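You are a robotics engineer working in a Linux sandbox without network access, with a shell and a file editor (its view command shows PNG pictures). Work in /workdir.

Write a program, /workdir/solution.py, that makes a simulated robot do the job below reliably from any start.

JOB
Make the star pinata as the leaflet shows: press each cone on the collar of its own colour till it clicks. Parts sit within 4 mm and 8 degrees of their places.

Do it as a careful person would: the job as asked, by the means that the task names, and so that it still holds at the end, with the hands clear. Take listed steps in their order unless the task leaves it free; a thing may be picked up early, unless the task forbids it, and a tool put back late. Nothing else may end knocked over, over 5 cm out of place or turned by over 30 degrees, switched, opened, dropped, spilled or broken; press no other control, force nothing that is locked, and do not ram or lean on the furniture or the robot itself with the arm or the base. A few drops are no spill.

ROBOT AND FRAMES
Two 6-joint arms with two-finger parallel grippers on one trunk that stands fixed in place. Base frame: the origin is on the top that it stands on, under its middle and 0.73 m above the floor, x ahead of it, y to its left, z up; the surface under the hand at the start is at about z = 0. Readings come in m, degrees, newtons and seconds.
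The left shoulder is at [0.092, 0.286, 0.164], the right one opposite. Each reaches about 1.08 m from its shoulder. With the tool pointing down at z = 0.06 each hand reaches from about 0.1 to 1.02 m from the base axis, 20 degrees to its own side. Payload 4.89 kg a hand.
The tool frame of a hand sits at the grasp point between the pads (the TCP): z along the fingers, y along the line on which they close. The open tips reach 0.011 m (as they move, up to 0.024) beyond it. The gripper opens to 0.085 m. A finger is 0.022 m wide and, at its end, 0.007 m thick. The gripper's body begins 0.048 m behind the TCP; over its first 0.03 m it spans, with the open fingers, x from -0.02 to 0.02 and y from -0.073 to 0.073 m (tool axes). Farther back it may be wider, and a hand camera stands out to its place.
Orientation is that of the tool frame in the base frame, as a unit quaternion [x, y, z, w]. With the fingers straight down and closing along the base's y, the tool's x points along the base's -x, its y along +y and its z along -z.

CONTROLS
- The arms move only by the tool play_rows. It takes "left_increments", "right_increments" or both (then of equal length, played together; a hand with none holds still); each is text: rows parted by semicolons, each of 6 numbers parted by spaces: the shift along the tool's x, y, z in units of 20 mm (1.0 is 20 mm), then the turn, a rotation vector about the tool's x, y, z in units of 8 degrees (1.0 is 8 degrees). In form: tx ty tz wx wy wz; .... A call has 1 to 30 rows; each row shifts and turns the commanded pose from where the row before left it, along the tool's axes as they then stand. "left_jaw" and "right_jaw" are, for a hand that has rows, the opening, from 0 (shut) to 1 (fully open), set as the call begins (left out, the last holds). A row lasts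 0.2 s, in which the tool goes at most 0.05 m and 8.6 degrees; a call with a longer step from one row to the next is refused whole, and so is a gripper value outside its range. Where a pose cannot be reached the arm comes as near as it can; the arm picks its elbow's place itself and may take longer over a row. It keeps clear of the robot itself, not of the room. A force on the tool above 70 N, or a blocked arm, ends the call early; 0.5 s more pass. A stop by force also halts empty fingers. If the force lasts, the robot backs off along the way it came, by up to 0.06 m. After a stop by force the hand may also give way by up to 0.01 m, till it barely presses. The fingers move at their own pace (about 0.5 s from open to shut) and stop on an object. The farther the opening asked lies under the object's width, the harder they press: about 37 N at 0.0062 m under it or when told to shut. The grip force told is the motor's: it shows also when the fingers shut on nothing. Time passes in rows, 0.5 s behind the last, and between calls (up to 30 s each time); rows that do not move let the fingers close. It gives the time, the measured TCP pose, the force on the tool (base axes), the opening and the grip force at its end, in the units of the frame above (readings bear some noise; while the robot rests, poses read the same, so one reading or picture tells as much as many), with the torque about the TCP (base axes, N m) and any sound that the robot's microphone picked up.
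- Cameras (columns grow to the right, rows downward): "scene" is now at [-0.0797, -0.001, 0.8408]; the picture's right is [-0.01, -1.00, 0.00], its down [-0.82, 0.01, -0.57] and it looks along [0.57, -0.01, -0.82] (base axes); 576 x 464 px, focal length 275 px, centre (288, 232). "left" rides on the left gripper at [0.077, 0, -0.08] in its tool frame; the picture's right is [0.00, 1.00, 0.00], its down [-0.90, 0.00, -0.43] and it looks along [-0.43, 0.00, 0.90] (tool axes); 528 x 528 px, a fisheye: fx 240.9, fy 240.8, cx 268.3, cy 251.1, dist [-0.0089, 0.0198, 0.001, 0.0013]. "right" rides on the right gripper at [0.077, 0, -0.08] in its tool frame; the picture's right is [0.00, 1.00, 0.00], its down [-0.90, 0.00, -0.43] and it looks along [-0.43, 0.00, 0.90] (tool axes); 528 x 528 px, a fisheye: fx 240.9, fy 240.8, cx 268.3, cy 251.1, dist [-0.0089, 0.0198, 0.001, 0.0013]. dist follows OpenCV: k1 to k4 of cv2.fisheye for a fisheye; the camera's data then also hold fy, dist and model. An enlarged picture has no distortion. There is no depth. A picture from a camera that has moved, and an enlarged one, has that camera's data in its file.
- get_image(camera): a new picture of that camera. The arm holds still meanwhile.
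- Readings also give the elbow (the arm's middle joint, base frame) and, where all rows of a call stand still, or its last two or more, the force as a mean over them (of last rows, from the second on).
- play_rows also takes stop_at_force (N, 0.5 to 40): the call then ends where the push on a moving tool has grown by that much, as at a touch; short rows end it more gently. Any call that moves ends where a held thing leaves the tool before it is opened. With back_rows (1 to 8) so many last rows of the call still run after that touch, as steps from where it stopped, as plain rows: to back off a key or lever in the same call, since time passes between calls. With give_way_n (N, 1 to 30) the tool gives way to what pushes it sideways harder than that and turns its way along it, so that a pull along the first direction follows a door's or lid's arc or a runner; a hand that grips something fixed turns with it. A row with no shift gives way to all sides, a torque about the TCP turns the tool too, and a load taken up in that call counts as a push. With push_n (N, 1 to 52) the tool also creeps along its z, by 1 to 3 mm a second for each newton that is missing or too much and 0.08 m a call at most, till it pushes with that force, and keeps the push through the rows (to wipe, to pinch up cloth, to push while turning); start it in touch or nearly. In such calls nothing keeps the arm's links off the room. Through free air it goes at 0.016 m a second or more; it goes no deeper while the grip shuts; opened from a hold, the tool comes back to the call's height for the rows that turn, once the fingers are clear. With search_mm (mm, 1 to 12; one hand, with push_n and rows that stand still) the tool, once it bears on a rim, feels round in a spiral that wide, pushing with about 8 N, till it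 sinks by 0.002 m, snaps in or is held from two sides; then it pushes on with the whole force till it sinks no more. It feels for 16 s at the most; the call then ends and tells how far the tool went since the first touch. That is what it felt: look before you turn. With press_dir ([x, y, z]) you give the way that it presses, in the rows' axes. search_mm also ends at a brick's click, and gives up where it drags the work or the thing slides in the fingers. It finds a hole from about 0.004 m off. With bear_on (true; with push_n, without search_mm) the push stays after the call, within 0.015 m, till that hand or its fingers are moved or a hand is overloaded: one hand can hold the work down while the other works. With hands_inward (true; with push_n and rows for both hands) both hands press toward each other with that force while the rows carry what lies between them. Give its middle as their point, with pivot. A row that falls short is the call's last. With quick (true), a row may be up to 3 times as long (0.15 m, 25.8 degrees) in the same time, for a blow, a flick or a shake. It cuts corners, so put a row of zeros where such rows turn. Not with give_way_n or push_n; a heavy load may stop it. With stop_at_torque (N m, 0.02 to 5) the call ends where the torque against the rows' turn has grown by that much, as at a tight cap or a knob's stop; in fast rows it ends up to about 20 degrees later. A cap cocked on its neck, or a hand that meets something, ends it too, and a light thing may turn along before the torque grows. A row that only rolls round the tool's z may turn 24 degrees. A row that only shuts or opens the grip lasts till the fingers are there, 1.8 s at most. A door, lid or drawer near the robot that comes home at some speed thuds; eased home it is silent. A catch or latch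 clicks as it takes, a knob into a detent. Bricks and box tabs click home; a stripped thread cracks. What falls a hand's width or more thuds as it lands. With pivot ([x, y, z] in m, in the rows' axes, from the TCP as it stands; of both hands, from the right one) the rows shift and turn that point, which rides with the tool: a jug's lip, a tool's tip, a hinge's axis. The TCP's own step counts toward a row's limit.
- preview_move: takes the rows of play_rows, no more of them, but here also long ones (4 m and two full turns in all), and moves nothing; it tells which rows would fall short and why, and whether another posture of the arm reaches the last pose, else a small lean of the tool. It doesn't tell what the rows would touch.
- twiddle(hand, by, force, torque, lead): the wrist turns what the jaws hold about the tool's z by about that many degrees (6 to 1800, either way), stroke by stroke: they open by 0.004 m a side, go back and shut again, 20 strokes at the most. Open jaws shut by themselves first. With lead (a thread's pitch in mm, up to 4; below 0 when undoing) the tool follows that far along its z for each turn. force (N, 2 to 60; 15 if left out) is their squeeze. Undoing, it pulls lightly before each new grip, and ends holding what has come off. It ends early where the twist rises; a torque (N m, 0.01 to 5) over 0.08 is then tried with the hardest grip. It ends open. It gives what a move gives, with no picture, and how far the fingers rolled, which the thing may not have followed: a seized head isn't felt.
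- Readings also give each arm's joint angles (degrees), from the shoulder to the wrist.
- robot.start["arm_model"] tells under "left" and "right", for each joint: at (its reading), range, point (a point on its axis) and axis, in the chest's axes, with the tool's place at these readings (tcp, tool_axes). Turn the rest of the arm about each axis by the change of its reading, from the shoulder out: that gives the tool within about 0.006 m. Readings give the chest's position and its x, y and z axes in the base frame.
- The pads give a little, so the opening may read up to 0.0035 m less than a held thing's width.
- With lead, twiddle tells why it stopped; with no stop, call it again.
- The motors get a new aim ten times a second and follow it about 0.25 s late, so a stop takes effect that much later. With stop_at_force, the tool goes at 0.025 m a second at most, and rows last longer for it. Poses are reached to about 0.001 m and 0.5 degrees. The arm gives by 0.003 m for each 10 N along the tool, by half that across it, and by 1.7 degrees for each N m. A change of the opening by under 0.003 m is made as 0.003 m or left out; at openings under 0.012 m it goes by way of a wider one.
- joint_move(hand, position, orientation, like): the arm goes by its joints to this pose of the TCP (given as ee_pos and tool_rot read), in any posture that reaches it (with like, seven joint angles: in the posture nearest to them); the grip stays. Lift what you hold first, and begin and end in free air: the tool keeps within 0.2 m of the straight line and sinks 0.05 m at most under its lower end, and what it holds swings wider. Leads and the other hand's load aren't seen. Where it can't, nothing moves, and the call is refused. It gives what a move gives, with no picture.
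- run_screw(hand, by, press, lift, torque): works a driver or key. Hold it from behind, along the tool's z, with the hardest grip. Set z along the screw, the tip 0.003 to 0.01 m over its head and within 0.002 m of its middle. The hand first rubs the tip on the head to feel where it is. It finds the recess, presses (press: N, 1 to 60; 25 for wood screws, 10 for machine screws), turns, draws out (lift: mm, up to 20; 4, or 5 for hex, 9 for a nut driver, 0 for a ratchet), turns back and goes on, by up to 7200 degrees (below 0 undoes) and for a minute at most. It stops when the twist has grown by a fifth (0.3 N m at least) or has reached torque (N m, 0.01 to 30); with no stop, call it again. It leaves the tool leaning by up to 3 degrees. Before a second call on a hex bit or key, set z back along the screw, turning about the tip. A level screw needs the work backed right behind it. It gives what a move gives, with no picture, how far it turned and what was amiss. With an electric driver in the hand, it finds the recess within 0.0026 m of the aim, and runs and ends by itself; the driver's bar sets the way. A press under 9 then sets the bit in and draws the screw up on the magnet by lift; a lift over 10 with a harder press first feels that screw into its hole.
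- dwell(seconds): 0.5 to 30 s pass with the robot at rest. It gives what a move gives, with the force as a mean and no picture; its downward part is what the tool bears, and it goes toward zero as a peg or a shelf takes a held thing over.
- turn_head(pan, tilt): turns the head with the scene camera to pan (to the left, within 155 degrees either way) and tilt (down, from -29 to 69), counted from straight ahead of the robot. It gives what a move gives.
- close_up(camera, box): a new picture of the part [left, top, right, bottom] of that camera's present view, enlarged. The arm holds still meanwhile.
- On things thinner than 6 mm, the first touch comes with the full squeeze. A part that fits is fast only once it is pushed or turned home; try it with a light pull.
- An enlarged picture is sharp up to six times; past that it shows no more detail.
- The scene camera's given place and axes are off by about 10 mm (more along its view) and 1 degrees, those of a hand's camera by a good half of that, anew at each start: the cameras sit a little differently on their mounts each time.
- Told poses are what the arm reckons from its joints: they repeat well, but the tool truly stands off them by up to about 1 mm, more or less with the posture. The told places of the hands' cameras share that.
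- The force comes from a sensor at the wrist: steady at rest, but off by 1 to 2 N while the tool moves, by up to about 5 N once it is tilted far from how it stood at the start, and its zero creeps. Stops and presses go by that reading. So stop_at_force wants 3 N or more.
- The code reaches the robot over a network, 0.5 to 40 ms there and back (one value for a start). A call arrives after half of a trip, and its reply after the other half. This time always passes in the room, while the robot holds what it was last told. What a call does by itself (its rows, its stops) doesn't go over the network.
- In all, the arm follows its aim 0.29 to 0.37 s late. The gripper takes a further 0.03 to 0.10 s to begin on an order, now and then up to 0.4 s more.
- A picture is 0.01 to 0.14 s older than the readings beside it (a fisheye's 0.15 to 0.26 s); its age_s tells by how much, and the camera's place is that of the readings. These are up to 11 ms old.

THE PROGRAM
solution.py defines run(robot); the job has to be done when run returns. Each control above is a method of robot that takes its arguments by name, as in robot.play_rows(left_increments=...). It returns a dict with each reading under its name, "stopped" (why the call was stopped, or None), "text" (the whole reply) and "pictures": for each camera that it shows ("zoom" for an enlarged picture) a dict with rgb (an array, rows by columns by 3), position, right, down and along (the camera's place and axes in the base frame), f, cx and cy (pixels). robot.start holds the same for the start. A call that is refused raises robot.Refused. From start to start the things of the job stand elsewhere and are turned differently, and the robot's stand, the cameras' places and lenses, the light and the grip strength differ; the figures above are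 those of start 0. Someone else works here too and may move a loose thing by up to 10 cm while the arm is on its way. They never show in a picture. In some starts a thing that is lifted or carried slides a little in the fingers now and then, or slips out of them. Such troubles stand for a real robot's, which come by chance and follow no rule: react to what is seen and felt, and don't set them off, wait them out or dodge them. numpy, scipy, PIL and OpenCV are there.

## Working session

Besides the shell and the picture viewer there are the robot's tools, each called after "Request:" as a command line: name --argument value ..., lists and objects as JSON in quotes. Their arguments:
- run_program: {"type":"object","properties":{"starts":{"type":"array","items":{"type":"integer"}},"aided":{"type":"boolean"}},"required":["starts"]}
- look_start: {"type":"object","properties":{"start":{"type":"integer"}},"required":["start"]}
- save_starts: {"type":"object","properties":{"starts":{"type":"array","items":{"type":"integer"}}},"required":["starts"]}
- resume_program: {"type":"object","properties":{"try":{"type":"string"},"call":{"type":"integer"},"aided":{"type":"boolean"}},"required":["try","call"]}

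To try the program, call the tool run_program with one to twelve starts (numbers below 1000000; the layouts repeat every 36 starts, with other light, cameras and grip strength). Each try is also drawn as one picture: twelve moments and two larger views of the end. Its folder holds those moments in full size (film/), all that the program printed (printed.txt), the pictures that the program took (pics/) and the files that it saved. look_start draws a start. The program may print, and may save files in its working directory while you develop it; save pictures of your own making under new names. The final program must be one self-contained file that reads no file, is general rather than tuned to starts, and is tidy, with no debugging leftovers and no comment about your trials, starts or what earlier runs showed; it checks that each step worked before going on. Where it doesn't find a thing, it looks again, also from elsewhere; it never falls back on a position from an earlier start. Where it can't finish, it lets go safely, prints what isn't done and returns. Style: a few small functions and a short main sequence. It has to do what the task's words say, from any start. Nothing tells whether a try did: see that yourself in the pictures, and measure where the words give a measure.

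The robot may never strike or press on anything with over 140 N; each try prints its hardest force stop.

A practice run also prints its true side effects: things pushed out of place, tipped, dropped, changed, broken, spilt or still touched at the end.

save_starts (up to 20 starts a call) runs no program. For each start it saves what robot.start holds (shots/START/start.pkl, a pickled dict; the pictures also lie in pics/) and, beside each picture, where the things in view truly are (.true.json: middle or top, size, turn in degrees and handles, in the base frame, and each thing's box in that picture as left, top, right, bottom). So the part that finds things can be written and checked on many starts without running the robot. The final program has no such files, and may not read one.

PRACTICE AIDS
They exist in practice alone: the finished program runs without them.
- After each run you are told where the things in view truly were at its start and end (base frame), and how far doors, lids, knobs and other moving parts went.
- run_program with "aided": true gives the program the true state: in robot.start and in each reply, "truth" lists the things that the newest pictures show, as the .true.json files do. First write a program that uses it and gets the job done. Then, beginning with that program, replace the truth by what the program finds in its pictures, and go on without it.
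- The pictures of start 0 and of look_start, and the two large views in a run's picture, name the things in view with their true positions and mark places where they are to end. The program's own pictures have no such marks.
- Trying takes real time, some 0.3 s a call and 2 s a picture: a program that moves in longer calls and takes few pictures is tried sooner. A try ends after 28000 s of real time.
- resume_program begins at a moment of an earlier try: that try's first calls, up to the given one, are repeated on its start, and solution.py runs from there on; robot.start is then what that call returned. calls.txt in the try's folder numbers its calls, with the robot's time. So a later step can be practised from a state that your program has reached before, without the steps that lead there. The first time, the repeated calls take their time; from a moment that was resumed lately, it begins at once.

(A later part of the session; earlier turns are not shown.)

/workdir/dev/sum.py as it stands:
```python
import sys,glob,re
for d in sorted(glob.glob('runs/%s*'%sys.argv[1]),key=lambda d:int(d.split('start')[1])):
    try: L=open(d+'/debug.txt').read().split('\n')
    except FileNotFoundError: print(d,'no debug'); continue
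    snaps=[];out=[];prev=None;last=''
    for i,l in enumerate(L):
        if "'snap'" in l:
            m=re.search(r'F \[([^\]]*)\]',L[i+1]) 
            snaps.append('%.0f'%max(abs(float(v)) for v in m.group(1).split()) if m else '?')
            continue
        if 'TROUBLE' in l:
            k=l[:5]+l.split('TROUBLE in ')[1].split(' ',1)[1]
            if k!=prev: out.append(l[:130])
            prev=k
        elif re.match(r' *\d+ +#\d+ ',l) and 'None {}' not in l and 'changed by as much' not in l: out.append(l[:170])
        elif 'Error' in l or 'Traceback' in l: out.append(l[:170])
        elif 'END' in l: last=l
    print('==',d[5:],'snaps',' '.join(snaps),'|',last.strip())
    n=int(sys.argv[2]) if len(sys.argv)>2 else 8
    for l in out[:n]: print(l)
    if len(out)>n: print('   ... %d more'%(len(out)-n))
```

Request:
run_program --starts '[17,37,47,49,55,57,63,65,66,68,73,74]' --aided true

```text
start 17: the program ran to its end; ended at 960 s after 482 calls; force stops 0; side effects: none; picture: runs/027_start17/film.png
truly, at the start (base frame, m): pinata ball middle [0.441, -0.071, 0.068], turned -147.0 degrees; red cone middle [0.565, -0.341, 0.037], turned 90.0 degrees; yellow cone middle [0.655, 0.245, 0.037], turned 90.0 degrees; blue cone middle [0.475, 0.245, 0.037], turned 90.0 degrees; orange cone middle [0.565, 0.245, 0.037], turned 90.0 degrees; green cone middle [0.655, -0.341, 0.037], turned 90.0 degrees; purple cone middle [0.475, -0.341, 0.037], turned 90.0 degrees; pink cone middle [0.579, 0.005, 0.027], turned 101.0 degrees; pinata board middle [0.535, -0.048, 0.019], turned 90.0 degrees
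truly, at the end (base frame, m): pinata ball middle [0.608, -0.046, 0.068], turned 31.0 degrees; red cone middle [0.732, 0.027, 0.067], turned 120.0 degrees; yellow cone middle [0.606, 0.098, 0.067], turned -179.0 degrees; blue cone middle [0.483, 0.025, 0.067], turned -119.0 degrees; orange cone middle [0.484, -0.119, 0.067], turned -59.0 degrees; green cone middle [0.609, -0.19, 0.067], turned 0.0 degrees; purple cone middle [0.733, -0.117, 0.067], turned 60.0 degrees; pink cone middle [0.608, -0.046, 0.196], turned -180.0 degrees; pinata board middle [0.535, -0.048, 0.019], turned 90.0 degrees
Trouble: the left hand did not get there (stopped in row 6 (left hand): the held thing left the tool; the commanded pose is now the measured one)
Trouble: the left hand met something
Trouble: the right hand did not get there (stopped in row 9 (right hand): the held thing left the tool; the commanded pose is now the measured one)
Trouble: the right hand did not get there (stopped in row 14 (right hand): the held thing left the tool; the commanded pose is now the measured one)
The star is complete.

start 37: the program ran to its end; ended at 827 s after 431 calls; force stops 0; side effects: none; picture: runs/027_start37/film.png
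truly, at the start (base frame, m): pinata ball middle [0.46, 0.116, 0.068], turned 77.0 degrees; red cone middle [0.565, -0.241, 0.037], turned 90.0 degrees; yellow cone middle [0.655, 0.345, 0.037], turned 90.0 degrees; blue cone middle [0.475, 0.345, 0.037], turned 90.0 degrees; orange cone middle [0.565, 0.345, 0.037], turned 90.0 degrees; green cone middle [0.655, -0.241, 0.037], turned 90.0 degrees; purple cone middle [0.475, -0.241, 0.037], turned 90.0 degrees; pink cone middle [0.7, 0.202, 0.023], turned -18.0 degrees; pinata board middle [0.535, 0.052, 0.019], turned 90.0 degrees; pinata leaflet middle [0.221, 0.118, 0.133], turned 94.0 degrees
truly, at the end (base frame, m): pinata ball middle [0.609, 0.055, 0.068], turned 29.0 degrees; red cone middle [0.734, 0.125, 0.067], turned 119.0 degrees; yellow cone middle [0.611, 0.199, 0.067], turned 179.0 degrees; blue cone middle [0.485, 0.128, 0.067], turned 57.0 degrees; orange cone middle [0.484, -0.015, 0.067], turned -61.0 degrees; green cone middle [0.607, -0.089, 0.067], turned -1.0 degrees; purple cone middle [0.733, -0.018, 0.067], turned -121.0 degrees; pink cone middle [0.609, 0.055, 0.196], turned 164.0 degrees; coconut bar middle [0.56, -0.641, 0.009], turned 5.0 degrees; pinata board middle [0.535, 0.052, 0.019], turned 90.0 degrees; milk fudge middle [0.42, -0.651, 0.009], turned -4.0 degrees; pinata leaflet middle [0.223, 0.115, 0.133], turned 95.0 degrees; pink gift box right inner wall middle [0.53, -0.718, 0.001], turned to 0.0 degrees (shut 90.0, open 0.0)
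truly, parts that move: pink gift box right inner wall turns from 90 (shut) to 0 (open) degrees: 0 at the start, 0 to 0 on the way, 0 at the end
Trouble: the left hand did not get there (stopped in row 17 (left hand): the held thing left the tool; the commanded pose is now the measured one)
The star is complete.

start 47: the program ran to its end; ended at 766 s after 401 calls; force stops 0; side effects: none; picture: runs/027_start47/film.png
truly, at the start (base frame, m): pinata ball middle [0.522, 0.011, 0.068], turned -111.0 degrees; red cone middle [0.565, -0.341, 0.037], turned 90.0 degrees; yellow cone middle [0.655, 0.245, 0.037], turned 90.0 degrees; blue cone middle [0.475, 0.245, 0.037], turned 90.0 degrees; orange cone middle [0.565, 0.245, 0.037], turned 90.0 degrees; green cone middle [0.655, -0.341, 0.037], turned 90.0 degrees; purple cone middle [0.475, -0.341, 0.037], turned 90.0 degrees; pink cone middle [0.37, 0.309, 0.023], turned 153.0 degrees; pinata board middle [0.535, -0.048, 0.019], turned 90.0 degrees
truly, at the end (base frame, m): pinata ball middle [0.609, -0.044, 0.068], turned 30.0 degrees; red cone middle [0.733, 0.028, 0.067], turned 120.0 degrees; yellow cone middle [0.608, 0.099, 0.067], turned -180.0 degrees; blue cone middle [0.484, 0.027, 0.067], turned 60.0 degrees; orange cone middle [0.484, -0.117, 0.067], turned -60.0 degrees; green cone middle [0.609, -0.188, 0.067], turned 0.0 degrees; purple cone middle [0.733, -0.116, 0.067], turned 60.0 degrees; pink cone middle [0.609, -0.044, 0.196], turned 119.0 degrees; pinata board middle [0.535, -0.048, 0.019], turned 90.0 degrees; coconut bar middle [0.56, -0.741, 0.009], turned 5.0 degrees
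The star is complete.

start 49: the program ran to its end; ended at 760 s after 421 calls; force stops 0; side effects: none; picture: runs/027_start49/film.png
truly, at the start (base frame, m): pinata ball middle [0.429, -0.042, 0.068], turned -9.0 degrees; red cone middle [0.515, -0.291, 0.037], turned 90.0 degrees; yellow cone middle [0.605, 0.295, 0.037], turned 90.0 degrees; blue cone middle [0.425, 0.295, 0.037], turned 90.0 degrees; orange cone middle [0.515, 0.295, 0.037], turned 90.0 degrees; green cone middle [0.605, -0.291, 0.037], turned 90.0 degrees; purple cone middle [0.425, -0.291, 0.037], turned 90.0 degrees; pink cone middle [0.324, 0.139, 0.024], turned 31.0 degrees; pinata board middle [0.485, 0.002, 0.019], turned 90.0 degrees
truly, at the end (base frame, m): pinata ball middle [0.56, 0.002, 0.068], turned 29.0 degrees; red cone middle [0.685, 0.072, 0.067], turned -61.0 degrees; yellow cone middle [0.562, 0.146, 0.067], turned 179.0 degrees; blue cone middle [0.436, 0.076, 0.067], turned -121.0 degrees; orange cone middle [0.434, -0.068, 0.067], turned -61.0 degrees; green cone middle [0.558, -0.141, 0.067], turned -1.0 degrees; purple cone middle [0.683, -0.071, 0.067], turned 59.0 degrees; pink cone middle [0.56, 0.002, 0.196], turned 129.0 degrees; pinata board middle [0.485, 0.002, 0.019], turned 90.0 degrees
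The star is complete.

start 55: the program ran to its end; ended at 766 s after 414 calls; force stops 0; side effects: none; picture: runs/027_start55/film.png
truly, at the start (base frame, m): pinata ball middle [0.489, -0.02, 0.068], turned -59.0 degrees; red cone middle [0.565, -0.341, 0.037], turned 90.0 degrees; yellow cone middle [0.655, 0.245, 0.037], turned 90.0 degrees; blue cone middle [0.475, 0.245, 0.037], turned 90.0 degrees; orange cone middle [0.565, 0.245, 0.037], turned 90.0 degrees; green cone middle [0.655, -0.341, 0.037], turned 90.0 degrees; purple cone middle [0.475, -0.341, 0.037], turned 90.0 degrees; pink cone middle [0.73, 0.092, 0.019], turned -60.0 degrees; pinata board middle [0.535, -0.048, 0.019], turned 90.0 degrees
truly, at the end (base frame, m): pinata ball middle [0.607, -0.049, 0.068], turned 31.0 degrees; red cone middle [0.73, 0.025, 0.067], turned 121.0 degrees; yellow cone middle [0.604, 0.095, 0.067], turned -179.0 degrees; blue cone middle [0.481, 0.021, 0.067], turned -118.0 degrees; orange cone middle [0.483, -0.122, 0.067], turned -59.0 degrees; green cone middle [0.609, -0.192, 0.067], turned 1.0 degrees; purple cone middle [0.732, -0.118, 0.067], turned 61.0 degrees; pink cone middle [0.607, -0.049, 0.196], turned 114.0 degrees; pinata leaflet middle [0.201, 0.078, 0.133], turned 101.0 degrees; pinata board middle [0.535, -0.048, 0.019], turned 90.0 degrees; coconut bar middle [0.56, -0.741, 0.009], turned 5.0 degrees
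The star is complete.

start 57: the program ran to its end; ended at 796 s after 419 calls; force stops 0; side effects: none; picture: runs/027_start57/film.png
truly, at the start (base frame, m): pinata ball middle [0.563, -0.002, 0.068], turned -29.0 degrees; red cone middle [0.565, -0.341, 0.037], turned 90.0 degrees; yellow cone middle [0.655, 0.245, 0.037], turned 90.0 degrees; blue cone middle [0.475, 0.245, 0.037], turned 90.0 degrees; orange cone middle [0.565, 0.245, 0.037], turned 90.0 degrees; green cone middle [0.655, -0.341, 0.037], turned 90.0 degrees; purple cone middle [0.475, -0.341, 0.037], turned 90.0 degrees; pink cone middle [0.341, 0.019, 0.022], turned -142.0 degrees; pinata board middle [0.535, -0.048, 0.019], turned 90.0 degrees
truly, at the end (base frame, m): pinata ball middle [0.61, -0.047, 0.068], turned 30.0 degrees; red cone middle [0.734, 0.026, 0.067], turned 120.0 degrees; yellow cone middle [0.61, 0.097, 0.067], turned 0.0 degrees; blue cone middle [0.485, 0.024, 0.067], turned -119.0 degrees; orange cone middle [0.486, -0.12, 0.067], turned 120.0 degrees; green cone middle [0.611, -0.191, 0.067], turned -180.0 degrees; purple cone middle [0.735, -0.118, 0.067], turned -120.0 degrees; pink cone middle [0.61, -0.047, 0.196], turned -97.0 degrees; pinata leaflet middle [0.188, 0.048, 0.133], turned 94.0 degrees; pinata board middle [0.535, -0.048, 0.019], turned 90.0 degrees; coconut bar middle [0.56, -0.741, 0.009], turned 5.0 degrees
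Trouble: the left hand did not get there (stopped in row 9 (left hand): the held thing left the tool; the commanded pose is now the measured one)
The star is complete.

start 63: the program ran to its end; ended at 828 s after 424 calls; force stops 0; side effects: none; picture: runs/027_start63/film.png
truly, at the start (base frame, m): pinata ball middle [0.464, 0.056, 0.068], turned 131.0 degrees; red cone middle [0.565, -0.241, 0.037], turned 90.0 degrees; yellow cone middle [0.655, 0.345, 0.037], turned 90.0 degrees; blue cone middle [0.475, 0.345, 0.037], turned 90.0 degrees; orange cone middle [0.565, 0.345, 0.037], turned 90.0 degrees; green cone middle [0.655, -0.241, 0.037], turned 90.0 degrees; purple cone middle [0.475, -0.241, 0.037], turned 90.0 degrees; pink cone middle [0.357, 0.244, 0.023], turned 28.0 degrees; pinata board middle [0.535, 0.052, 0.019], turned 90.0 degrees
truly, at the end (base frame, m): pinata ball middle [0.61, 0.051, 0.068], turned 30.0 degrees; red cone middle [0.735, 0.124, 0.067], turned 120.0 degrees; yellow cone middle [0.61, 0.195, 0.067], turned -180.0 degrees; blue cone middle [0.486, 0.123, 0.067], turned -120.0 degrees; orange cone middle [0.486, -0.021, 0.067], turned -60.0 degrees; green cone middle [0.611, -0.092, 0.067], turned 0.0 degrees; purple cone middle [0.735, -0.02, 0.067], turned 60.0 degrees; pink cone middle [0.61, 0.051, 0.196], turned 141.0 degrees; pinata board middle [0.535, 0.052, 0.019], turned 90.0 degrees; coconut bar middle [0.56, -0.641, 0.009], turned 5.0 degrees; milk fudge middle [0.42, -0.651, 0.009], turned -4.0 degrees; pink gift box right inner wall middle [0.53, -0.718, 0.001], turned to 0.0 degrees (shut 90.0, open 0.0); pinata leaflet middle [0.19, 0.078, 0.133], turned 86.0 degrees
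truly, parts that move: pink gift box right inner wall turns from 90 (shut) to 0 (open) degrees: 0 at the start, 0 to 0 on the way, 0 at the end
The star is complete.

start 65: the program ran to its end; ended at 737 s after 388 calls; force stops 0; side effects: none; picture: runs/027_start65/film.png
truly, at the start (base frame, m): pinata ball middle [0.526, 0.022, 0.068], turned -168.0 degrees; red cone middle [0.565, -0.191, 0.037], turned 90.0 degrees; yellow cone middle [0.655, 0.396, 0.037], turned 90.0 degrees; blue cone middle [0.475, 0.396, 0.037], turned 90.0 degrees; orange cone middle [0.565, 0.396, 0.037], turned 90.0 degrees; green cone middle [0.655, -0.191, 0.037], turned 90.0 degrees; purple cone middle [0.475, -0.191, 0.037], turned 90.0 degrees; pink cone middle [0.365, 0.355, 0.024], turned -4.0 degrees; pinata board middle [0.535, 0.102, 0.019], turned 90.0 degrees; pinata leaflet middle [0.21, 0.102, 0.133], turned 90.0 degrees
truly, at the end (base frame, m): pinata ball middle [0.609, 0.102, 0.068], turned 30.0 degrees; red cone middle [0.734, 0.173, 0.067], turned 119.0 degrees; yellow cone middle [0.61, 0.246, 0.067], turned 180.0 degrees; blue cone middle [0.485, 0.175, 0.067], turned -120.0 degrees; orange cone middle [0.484, 0.031, 0.067], turned -60.0 degrees; green cone middle [0.608, -0.042, 0.067], turned 0.0 degrees; purple cone middle [0.733, 0.03, 0.067], turned -120.0 degrees; pink cone middle [0.609, 0.102, 0.196], turned 145.0 degrees; coconut bar middle [0.56, -0.591, 0.009], turned 5.0 degrees; pinata board middle [0.535, 0.102, 0.019], turned 90.0 degrees; milk fudge middle [0.42, -0.601, 0.009], turned -4.0 degrees; pink gift box right inner wall middle [0.53, -0.668, 0.001], turned to 0.0 degrees (shut 90.0, open 0.0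); pink gift box right wall top middle [0.53, -0.695, 0.001], turned to 0.0 degrees (shut 90.0, open 0.0); pink gift box right outer wall middle [0.53, -0.724, 0.001], turned to -0.0 degrees (shut 90.0, open 0.0); pink gift box right front ear middle [0.608, -0.729, 0.001], turned to -0.0 degrees (shut 90.0, open 0.0); pink gift box right back ear middle [0.452, -0.729, 0.001], turned to 0.0 degrees (shut 90.0, open 0.0)
truly, parts that move: pink gift box right inner wall turns from 90 (shut) to 0 (open) degrees: 0 at the start, 0 to 0 on the way, 0 at the end; pink gift box right wall top turns from 90 (shut) to 0 (open) degrees: 0 at the start, 0 to 0 on the way, 0 at the end; pink gift box right outer wall turns from 90 (shut) to 0 (open) degrees: -0 at the start, -0 to -0 on the way, -0 at the end; pink gift box right front ear turns from 90 (shut) to 0 (open) degrees: -0 at the start, -0 to -0 on the way, -0 at the end; pink gift box right back ear turns from 90 (shut) to 0 (open) degrees: 0 at the start, 0 to 0 on the way, 0 at the end
The star is complete.

start 66: the program ran to its end; ended at 839 s after 446 calls; force stops 0; side effects: none; picture: runs/027_start66/film.png
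truly, at the start (base frame, m): pinata ball middle [0.636, -0.054, 0.068], turned 25.0 degrees; red cone middle [0.565, -0.291, 0.037], turned 90.0 degrees; yellow cone middle [0.655, 0.295, 0.037], turned 90.0 degrees; blue cone middle [0.475, 0.295, 0.037], turned 90.0 degrees; orange cone middle [0.565, 0.295, 0.037], turned 90.0 degrees; green cone middle [0.655, -0.291, 0.037], turned 90.0 degrees; purple cone middle [0.475, -0.291, 0.037], turned 90.0 degrees; pink cone middle [0.651, 0.155, 0.027], turned -40.0 degrees; pinata board middle [0.535, 0.002, 0.019], turned 90.0 degrees; pinata leaflet middle [0.181, 0.031, 0.133], turned 92.0 degrees
truly, at the end (base frame, m): pinata ball middle [0.61, 0.001, 0.068], turned 28.0 degrees; red cone middle [0.737, 0.068, 0.067], turned -62.0 degrees; yellow cone middle [0.615, 0.145, 0.067], turned -2.0 degrees; blue cone middle [0.488, 0.077, 0.067], turned 56.0 degrees; orange cone middle [0.482, -0.066, 0.067], turned 118.0 degrees; green cone middle [0.604, -0.143, 0.067], turned 178.0 degrees; purple cone middle [0.731, -0.075, 0.067], turned -122.0 degrees; pink cone middle [0.61, 0.001, 0.196], turned -110.0 degrees; pinata board middle [0.535, 0.002, 0.019], turned 90.0 degrees; coconut bar middle [0.56, -0.691, 0.009], turned 5.0 degrees; milk fudge middle [0.42, -0.701, 0.009], turned -4.0 degrees
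Trouble: the left hand did not get there (stopped in row 6 (left hand): the held thing left the tool; the commanded pose is now the measured one)
Trouble: the left hand did not get there (stopped in row 16 (left hand): the held thing left the tool; the commanded pose is now the measured one)
The star is complete.

start 68: the program ran to its end; ended at 837 s after 433 calls; force stops 0; side effects: none; picture: runs/027_start68/film.png
truly, at the start (base frame, m): pinata ball middle [0.446, -0.045, 0.068], turned 44.0 degrees; red cone middle [0.515, -0.291, 0.037], turned 90.0 degrees; yellow cone middle [0.605, 0.295, 0.037], turned 90.0 degrees; blue cone middle [0.425, 0.295, 0.037], turned 90.0 degrees; orange cone middle [0.515, 0.295, 0.037], turned 90.0 degrees; green cone middle [0.605, -0.291, 0.037], turned 90.0 degrees; purple cone middle [0.425, -0.291, 0.037], turned 90.0 degrees; pink cone middle [0.586, 0.122, 0.027], turned -167.0 degrees; pinata board middle [0.485, 0.002, 0.019], turned 90.0 degrees; pinata leaflet middle [0.186, -0.134, 0.133], turned 91.0 degrees
truly, at the end (base frame, m): pinata ball middle [0.558, 0.001, 0.068], turned 29.0 degrees; red cone middle [0.683, 0.071, 0.067], turned 119.0 degrees; yellow cone middle [0.56, 0.145, 0.067], turned 179.0 degrees; blue cone middle [0.434, 0.075, 0.067], turned -121.0 degrees; orange cone middle [0.432, -0.069, 0.067], turned -61.0 degrees; green cone middle [0.555, -0.143, 0.067], turned -1.0 degrees; purple cone middle [0.681, -0.073, 0.067], turned 59.0 degrees; pink cone middle [0.558, 0.001, 0.196], turned 114.0 degrees; pinata board middle [0.485, 0.002, 0.019], turned 90.0 degrees; pinata leaflet middle [0.186, -0.128, 0.133], turned 92.0 degrees
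The star is complete.

start 73: the program ran to its end; ended at 773 s after 408 calls; force stops 0; side effects: none; picture: runs/027_start73/film.png
truly, at the start (base frame, m): pinata ball middle [0.46, 0.116, 0.068], turned 77.0 degrees; red cone middle [0.565, -0.241, 0.037], turned 90.0 degrees; yellow cone middle [0.655, 0.345, 0.037], turned 90.0 degrees; blue cone middle [0.475, 0.345, 0.037], turned 90.0 degrees; orange cone middle [0.565, 0.345, 0.037], turned 90.0 degrees; green cone middle [0.655, -0.241, 0.037], turned 90.0 degrees; purple cone middle [0.475, -0.241, 0.037], turned 90.0 degrees; pink cone middle [0.7, 0.202, 0.023], turned -18.0 degrees; pinata board middle [0.535, 0.052, 0.019], turned 90.0 degrees; pinata leaflet middle [0.221, 0.118, 0.133], turned 94.0 degrees
truly, at the end (base frame, m): pinata ball middle [0.608, 0.051, 0.068], turned 30.0 degrees; red cone middle [0.733, 0.123, 0.067], turned 120.0 degrees; yellow cone middle [0.608, 0.195, 0.067], turned -180.0 degrees; blue cone middle [0.484, 0.123, 0.067], turned -117.0 degrees; orange cone middle [0.484, -0.021, 0.067], turned -60.0 degrees; green cone middle [0.609, -0.093, 0.067], turned 0.0 degrees; purple cone middle [0.733, -0.02, 0.067], turned 60.0 degrees; pink cone middle [0.608, 0.051, 0.196], turned 133.0 degrees; coconut bar middle [0.56, -0.641, 0.009], turned 5.0 degrees; pinata board middle [0.535, 0.052, 0.019], turned 90.0 degrees; milk fudge middle [0.42, -0.651, 0.009], turned -4.0 degrees; pink gift box right inner wall middle [0.53, -0.718, 0.001], turned to 0.0 degrees (shut 90.0, open 0.0)
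truly, parts that move: pink gift box right inner wall turns from 90 (shut) to 0 (open) degrees: 0 at the start, 0 to 0 on the way, 0 at the end
The star is complete.

start 74: the program ran to its end; ended at 752 s after 388 calls; force stops 0; side effects: none; picture: runs/027_start74/film.png
truly, at the start (base frame, m): pinata ball middle [0.461, 0.046, 0.068], turned -90.0 degrees; red cone middle [0.565, -0.241, 0.037], turned 90.0 degrees; yellow cone middle [0.655, 0.346, 0.037], turned 90.0 degrees; blue cone middle [0.475, 0.346, 0.037], turned 90.0 degrees; orange cone middle [0.565, 0.346, 0.037], turned 90.0 degrees; green cone middle [0.655, -0.241, 0.037], turned 90.0 degrees; purple cone middle [0.475, -0.241, 0.037], turned 90.0 degrees; pink cone middle [0.569, 0.211, 0.027], turned -173.0 degrees; pinata board middle [0.535, 0.052, 0.019], turned 90.0 degrees; pinata leaflet middle [0.215, 0.119, 0.133], turned 93.0 degrees
truly, at the end (base frame, m): pinata ball middle [0.61, 0.055, 0.068], turned 30.0 degrees; red cone middle [0.735, 0.126, 0.067], turned 120.0 degrees; yellow cone middle [0.61, 0.199, 0.067], turned 180.0 degrees; blue cone middle [0.486, 0.127, 0.067], turned 60.0 degrees; orange cone middle [0.485, -0.017, 0.067], turned -60.0 degrees; green cone middle [0.609, -0.089, 0.067], turned 0.0 degrees; purple cone middle [0.734, -0.017, 0.067], turned 60.0 degrees; pink cone middle [0.61, 0.055, 0.196], turned 105.0 degrees; pinata board middle [0.535, 0.052, 0.019], turned 90.0 degrees; coconut bar middle [0.56, -0.641, 0.009], turned 5.0 degrees; milk fudge middle [0.42, -0.651, 0.009], turned -4.0 degrees; pinata leaflet middle [0.213, 0.113, 0.133], turned 93.0 degrees; pink gift box right inner wall middle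 [0.53, -0.718, 0.001], turned to 0.0 degrees (shut 90.0, open 0.0)
truly, parts that move: pink gift box right inner wall turns from 90 (shut) to 0 (open) degrees: 0 at the start, 0 to 0 on the way, 0 at the end
The star is complete.
```

```bash
cd /workdir && cp -r src src_027 && python3 dev/sum.py 027 10 | cut -c1-150
```

```text
== 027_start17 snaps 19 23 20 18 20 20 18 | 960 END calls 482 pictures 82 real 1338
  179    #78 stopped in row 6 (left hand): the held thing left the tool {'heard': 'thud'}
  182   TROUBLE in line_up the left hand did not get there (stopped in row 6 (left hand): the held thing left the tool; the comman
  210   TROUBLE in grasp the left hand met something
  655    #324 stopped in row 4 (left hand): the held thing left the tool {}
  761    #384 stopped in row 9 (right hand): the held thing left the tool {'heard': 'thud'}
  764   TROUBLE in line_up the right hand did not get there (stopped in row 9 (right hand): the held thing left the tool; the comm
  793    #398 stopped in row 14 (right hand): the held thing left the tool {'heard': 'thud'}
  796   TROUBLE in put_aside the right hand did not get there (stopped in row 14 (right hand): the held thing left the tool; the c
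== 027_start37 snaps 22 20 20 17 20 21 18 | 826 END calls 431 pictures 67 real 1187
  728    #382 stopped in row 17 (left hand): the held thing left the tool {'heard': 'thud'}
  732   TROUBLE in line_up the left hand did not get there (stopped in row 17 (left hand): the held thing left the tool; the comma
== 027_start47 snaps 20 19 20 18 18 19 16 | 766 END calls 401 pictures 62 real 1141
== 027_start49 snaps 17 20 18 18 19 20 19 | 760 END calls 421 pictures 62 real 1167
== 027_start55 snaps 19 20 19 17 16 16 24 | 766 END calls 414 pictures 70 real 1141
== 027_start57 snaps 18 18 15 21 16 19 19 | 796 END calls 419 pictures 68 real 1164
  240    #120 stopped in row 9 (left hand): the held thing left the tool {}
  241   TROUBLE in pick_up the left hand did not get there (stopped in row 9 (left hand): the held thing left the tool; the comman
== 027_start63 snaps 19 18 19 19 18 18 21 | 828 END calls 424 pictures 64 real 1189
== 027_start65 snaps 19 20 20 20 19 20 23 | 737 END calls 388 pictures 62 real 1058
== 027_start66 snaps 17 20 19 19 17 19 22 | 839 END calls 446 pictures 72 real 1233
  722    #387 stopped in row 6 (left hand): the held thing left the tool {'heard': 'thud'}
  724   TROUBLE in line_up the left hand did not get there (stopped in row 6 (left hand): the held thing left the tool; the comman
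  746    #400 stopped in row 16 (left hand): the held thing left the tool {'heard': 'thud'}
  750   TROUBLE in line_up the left hand did not get there (stopped in row 16 (left hand): the held thing left the tool; the comma
== 027_start68 snaps 22 22 18 21 17 19 19 | 837 END calls 433 pictures 65 real 1224
== 027_start73 snaps 22 22 18 20 20 22 21 | 773 END calls 408 pictures 63 real 1130
== 027_start74 snaps 16 18 20 19 22 21 17 | 752 END calls 388 pictures 65 real 1091
```

```bash
cd /workdir && for s in 17 37 57 66; do echo "=== $s"; grep -n -B7 -A9 "TROUBLE in \(fit_cone\)" runs/027_start$s/debug.txt | grep -v -E "push_home \(|relax|TROUBLE in (fit_cone|pick_up|line_up|grasp|hold)" | cut -c1-135; done | head -130
```

```text
=== 17
228-  166 grasp left #69
229-  177   squeeze 37.0>37.2@0 33.8>36.5@10 37.0>36.5@10 32.0>36.5@19
230-  177   width 0.0365 19.1 off (-0.2,0.5,0.3) F [-0.6  0.7  0.4]
231-  179   fit p17 measure_held blue 0.92 moved (-0.2,0.7,-2.8) (0.0,-2.2,-1.0) err(-0.1,0.9,-2.0) tilt 88.5/90
232-  179 line_up left #77
233-  179    #78 stopped in row 6 (left hand): the held thing left the tool {'heard': 'thud'}
236-  195 fit_cone blue #84
237-  195   spot p18 survey pink [0.72] (401,231,29) 95 err(2.2,-1.6,0.1) tilt 100.3/98
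238-  195 pick_up left blue [array([[-0.8660254,  0.       , -0.5      ,  0.       ],
239-       [ 0.       ,  1.       ,  0.       ,  0.       ],
240-       [ 0.5      ,  0.       , -0.8660254,  0.       ],
241-       [ 0.       ,  0.       ,  0.       ,  1.       ]]), array([[ 8.66025404e-01, -1.22464680e-16,  5.00000000e-01,
242-         0.00000000e+00],
243-       [-1.06057524e-16, -1.00000000e+00, -6.12323400e-17,
244-         0.00000000e+00],
--
417-       [ 0.00000000e+00,  0.00000000e+00,  0.00000000e+00,
418-         1.00000000e+00]])] #85
419-  207   spot p19 look_at blue [0.99] (528,166,28) 105 err(-0.0,2.6,0.8) tilt 98.5/99
420-  207 grasp left #88
421-  209    #90 stopped in row 3 (left hand): the force on the tool changed by as much as was asked {}
425-  222 fit_cone blue #94
426-  222   spot p20 survey pink [0.82] (402,231,29) 94 err(2.8,-2.0,0.0) tilt 101.0/98
427-  222 pick_up left blue [array([[-0.8660254,  0.       , -0.5      ,  0.       ],
428-       [ 0.       ,  1.       ,  0.       ,  0.       ],
429-       [ 0.5      ,  0.       , -0.8660254,  0.       ],
430-       [ 0.       ,  0.       ,  0.       ,  1.       ]]), array([[ 8.66025404e-01, -1.22464680e-16,  5.00000000e-01,
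431-         0.00000000e+00],
432-       [-1.06057524e-16, -1.00000000e+00, -6.12323400e-17,
433-         0.00000000e+00],
--
823-  751 grasp right #377
824-  759   squeeze 37.0>37.9@2 33.8>37.7@15
825-  759   width 0.0377 15.2 off (-1.1,-0.2,-0.5) F [-0.8  1.1  1.5]
826-  761   fit p65 measure_held green 0.98 moved (0.3,-1.1,-2.8) (-0.0,-2.0,1.7) err(-0.7,-0.2,-2.1) tilt 90.4/90
827-  761 line_up right #383
828-  761    #384 stopped in row 9 (right hand): the held thing left the tool {'heard': 'thud'}
831-  778 fit_cone green #390
832-  778 pick_up right green [array([[-0.8660254,  0.       , -0.5      ,  0.       ],
833-       [ 0.       ,  1.       ,  0.       ,  0.       ],
834-       [ 0.5      ,  0.       , -0.8660254,  0.       ],
835-       [ 0.       ,  0.       ,  0.       ,  1.       ]]), array([[ 8.66025404e-01, -1.22464680e-16,  5.00000000e-01,
836-         0.00000000e+00],
837-       [-1.06057524e-16, -1.00000000e+00, -6.12323400e-17,
838-         0.00000000e+00],
839-       [ 5.00000000e-01,  0.00000000e+00, -8.66025404e-01,
--
1013-  784   spot p67 look_at green [0.9] (584,-217,29) -79 err(-1.1,1.8,0.5) tilt 102.5/99
1014-  784 grasp right #393
1015-  790   squeeze 37.0>40.8@16
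1016-  790   width 0.0408 16.1 off (0.4,-0.3,-0.8) F [-0.8  0.4  0.7]
1017-  793 put_aside right #397
1018-  793    #398 stopped in row 14 (right hand): the held thing left the tool {'heard': 'thud'}
1019-  796   TROUBLE in put_aside the right hand did not get there (stopped in row 14 (right hand): the held thing left the tool; the c
1021-  803 fit_cone green #401
1022-  803 hold_ball left green #402
1023-  808   spot p69 look_at ball [0.76] (607,-46,66) 30 err(-0.3,0.8,-1.8) yaw -0.7
1024-  808 grasp left #404
1025-  818   squeeze 46.0>46.3@0 42.8>43.9@2 39.6>43.9@22
1026-  818   width 0.0439 21.7 off (0.8,0.2,-0.5) F [0.3 0.3 2.1]
1027-  818 pick_up right green [array([[-0.8660254,  0.       , -0.5      ,  0.       ],
1028-       [ 0.       ,  1.       ,  0.       ,  0.       ],
1029-       [ 0.5      ,  0.       , -0.8660254,  0.       ],
=== 37
436-  714 grasp left #373
437-  725   squeeze 37.0>38.7@4 33.8>38.5@13 37.8>38.7@2 32.8>38.1@15
438-  725   width 0.0381 15.4 off (0.1,0.1,-0.3) F [-0.2  0.6  2.4]
439-  728   fit p56 measure_held pink 0.97 moved (-0.7,-0.7,-2.7) (0.0,-2.2,0.3) err(0.2,0.6,-0.5) tilt 96.0/98
440-  728 line_up left #381
441-  728    #382 stopped in row 17 (left hand): the held thing left the tool {'heard': 'thud'}
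444-  739 fit_cone pink #385
445-  739 pick_up left pink [array([[-0.8660254,  0.       , -0.5      ,  0.       ],
446-       [ 0.       ,  1.       ,  0.       ,  0.       ],
447-       [ 0.5      ,  0.       , -0.8660254,  0.       ],
448-       [ 0.       ,  0.       ,  0.       ,  1.       ]])] #386
449-  744   spot p58 look_at pink [0.94] (430,286,29) 66 err(0.7,1.1,1.4) tilt 98.1/98
450-  744 grasp left #388
451-  755   squeeze 37.0>38.7@4 33.8>38.7@13 37.8>39.2@3 32.8>38.5@16
452-  755   width 0.0385 15.6 off (-0.8,-0.3,-0.0) F [-0.3 -1.4  2.1]
=== 57
78-  228   spot p23 look_at yellow [0.96] (644,136,29) 83 err(-0.7,-1.9,1.0) tilt 100.4/99
79-  230   spot p24 look_at yellow [0.91] (645,138,28) 83 err(0.1,-0.3,0.6) tilt 100.2/99
80-  230 grasp left #114
81-  240   squeeze 37.0>39.3@9 39.8>39.3@9 34.8>39.3@17
82-  240   width 0.0393 17.0 off (0.3,0.1,0.4) F [ 0.5 -2.   1.1]
83-  240    #120 stopped in row 9 (left hand): the held thing left the tool {}
86-  255 fit_cone yellow #126
87-  255 pick_up left yellow [array([[-0.8660254,  0.       , -0.5      ,  0.       ],
88-       [ 0.       ,  1.       ,  0.       ,  0.       ],
89-       [ 0.5      ,  0.       , -0.8660254,  0.       ],
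90-       [ 0.       ,  0.       ,  0.       ,  1.       ]]), array([[ 8.66025404e-01, -1.22464680e-16,  5.00000000e-01,
91-         0.00000000e+00],
92-       [-1.06057524e-16, -1.00000000e+00, -6.12323400e-17,
93-         0.00000000e+00],
94-       [ 5.00000000e-01,  0.00000000e+00, -8.66025404e-01,
=== 66
444-  708 grasp left #377
445-  720   squeeze 37.0>39.1@5 39.6>39.1@6 34.6>38.9@14 38.6>39.1@1 33.6>38.3@17
446-  720   width 0.0383 17.3 off (0.0,0.1,0.0) F [-3.1 -0.6  1.4]
447-  722   fit p60 measure_held pink 0.97 moved (-0.6,0.5,-3.8) (0.0,-1.8,-0.5) err(-0.3,-0.8,-2.4) tilt 96.8/98
448-  722 line_up left #386
449-  722    #387 stopped in row 6 (left hand): the held thing left the tool {'heard': 'thud'}
452-  730 fit_cone pink #390
453-  730 pick_up left pink [array([[-0.8660254,  0.       , -0.5      ,  0.       ],
454-       [ 0.       ,  1.       ,  0.       ,  0.       ],
455-       [ 0.5      ,  0.       , -0.8660254,  0.       ],
456-       [ 0.       ,  0.       ,  0.       ,  1.       ]])] #391
457-  735   spot p62 look_at pink [0.93] (417,272,29) 105 err(0.2,-0.3,0.6) tilt 98.3/98
458-  735 grasp left #393
459-  743   squeeze 37.0>39.1@4 33.8>38.9@16
460-  743   width 0.0389 16.4 off (0.5,0.0,-0.4) F [-2.2 -1.3  1.8]
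461-  746   fit p63 measure_held pink 0.97 moved (-0.5,-0.0,-3.4) (0.0,-0.6,-0.7) err(0.9,-1.4,-2.2) tilt 97.7/98
462-  746 line_up left #399
463-  746    #400 stopped in row 16 (left hand): the held thing left the tool {'heard': 'thud'}
466-  756 fit_cone pink #403
467-  756 pick_up left pink [array([[-0.8660254,  0.       , -0.5      ,  0.       ],
468-       [ 0.       ,  1.       ,  0.       ,  0.       ],
469-       [ 0.5      ,  0.       , -0.8660254,  0.       ],
470-       [ 0.       ,  0.       ,  0.       ,  1.       ]])] #404
471-  763   spot p65 look_at pink [0.99] (325,381,21) -15 err(0.3,-1.3,-1.8) tilt 93.7/94
472-  763 grasp left #406
473-  777   squeeze 37.0>37.7@1 33.8>37.1@9 37.6>37.1@9 32.6>36.8@13 36.6>37.7@2 31.6>37.1@19
474-  777   width 0.0371 19.0 off (-0.0,0.6,1.0) F [-3.   0.   1.7]
```

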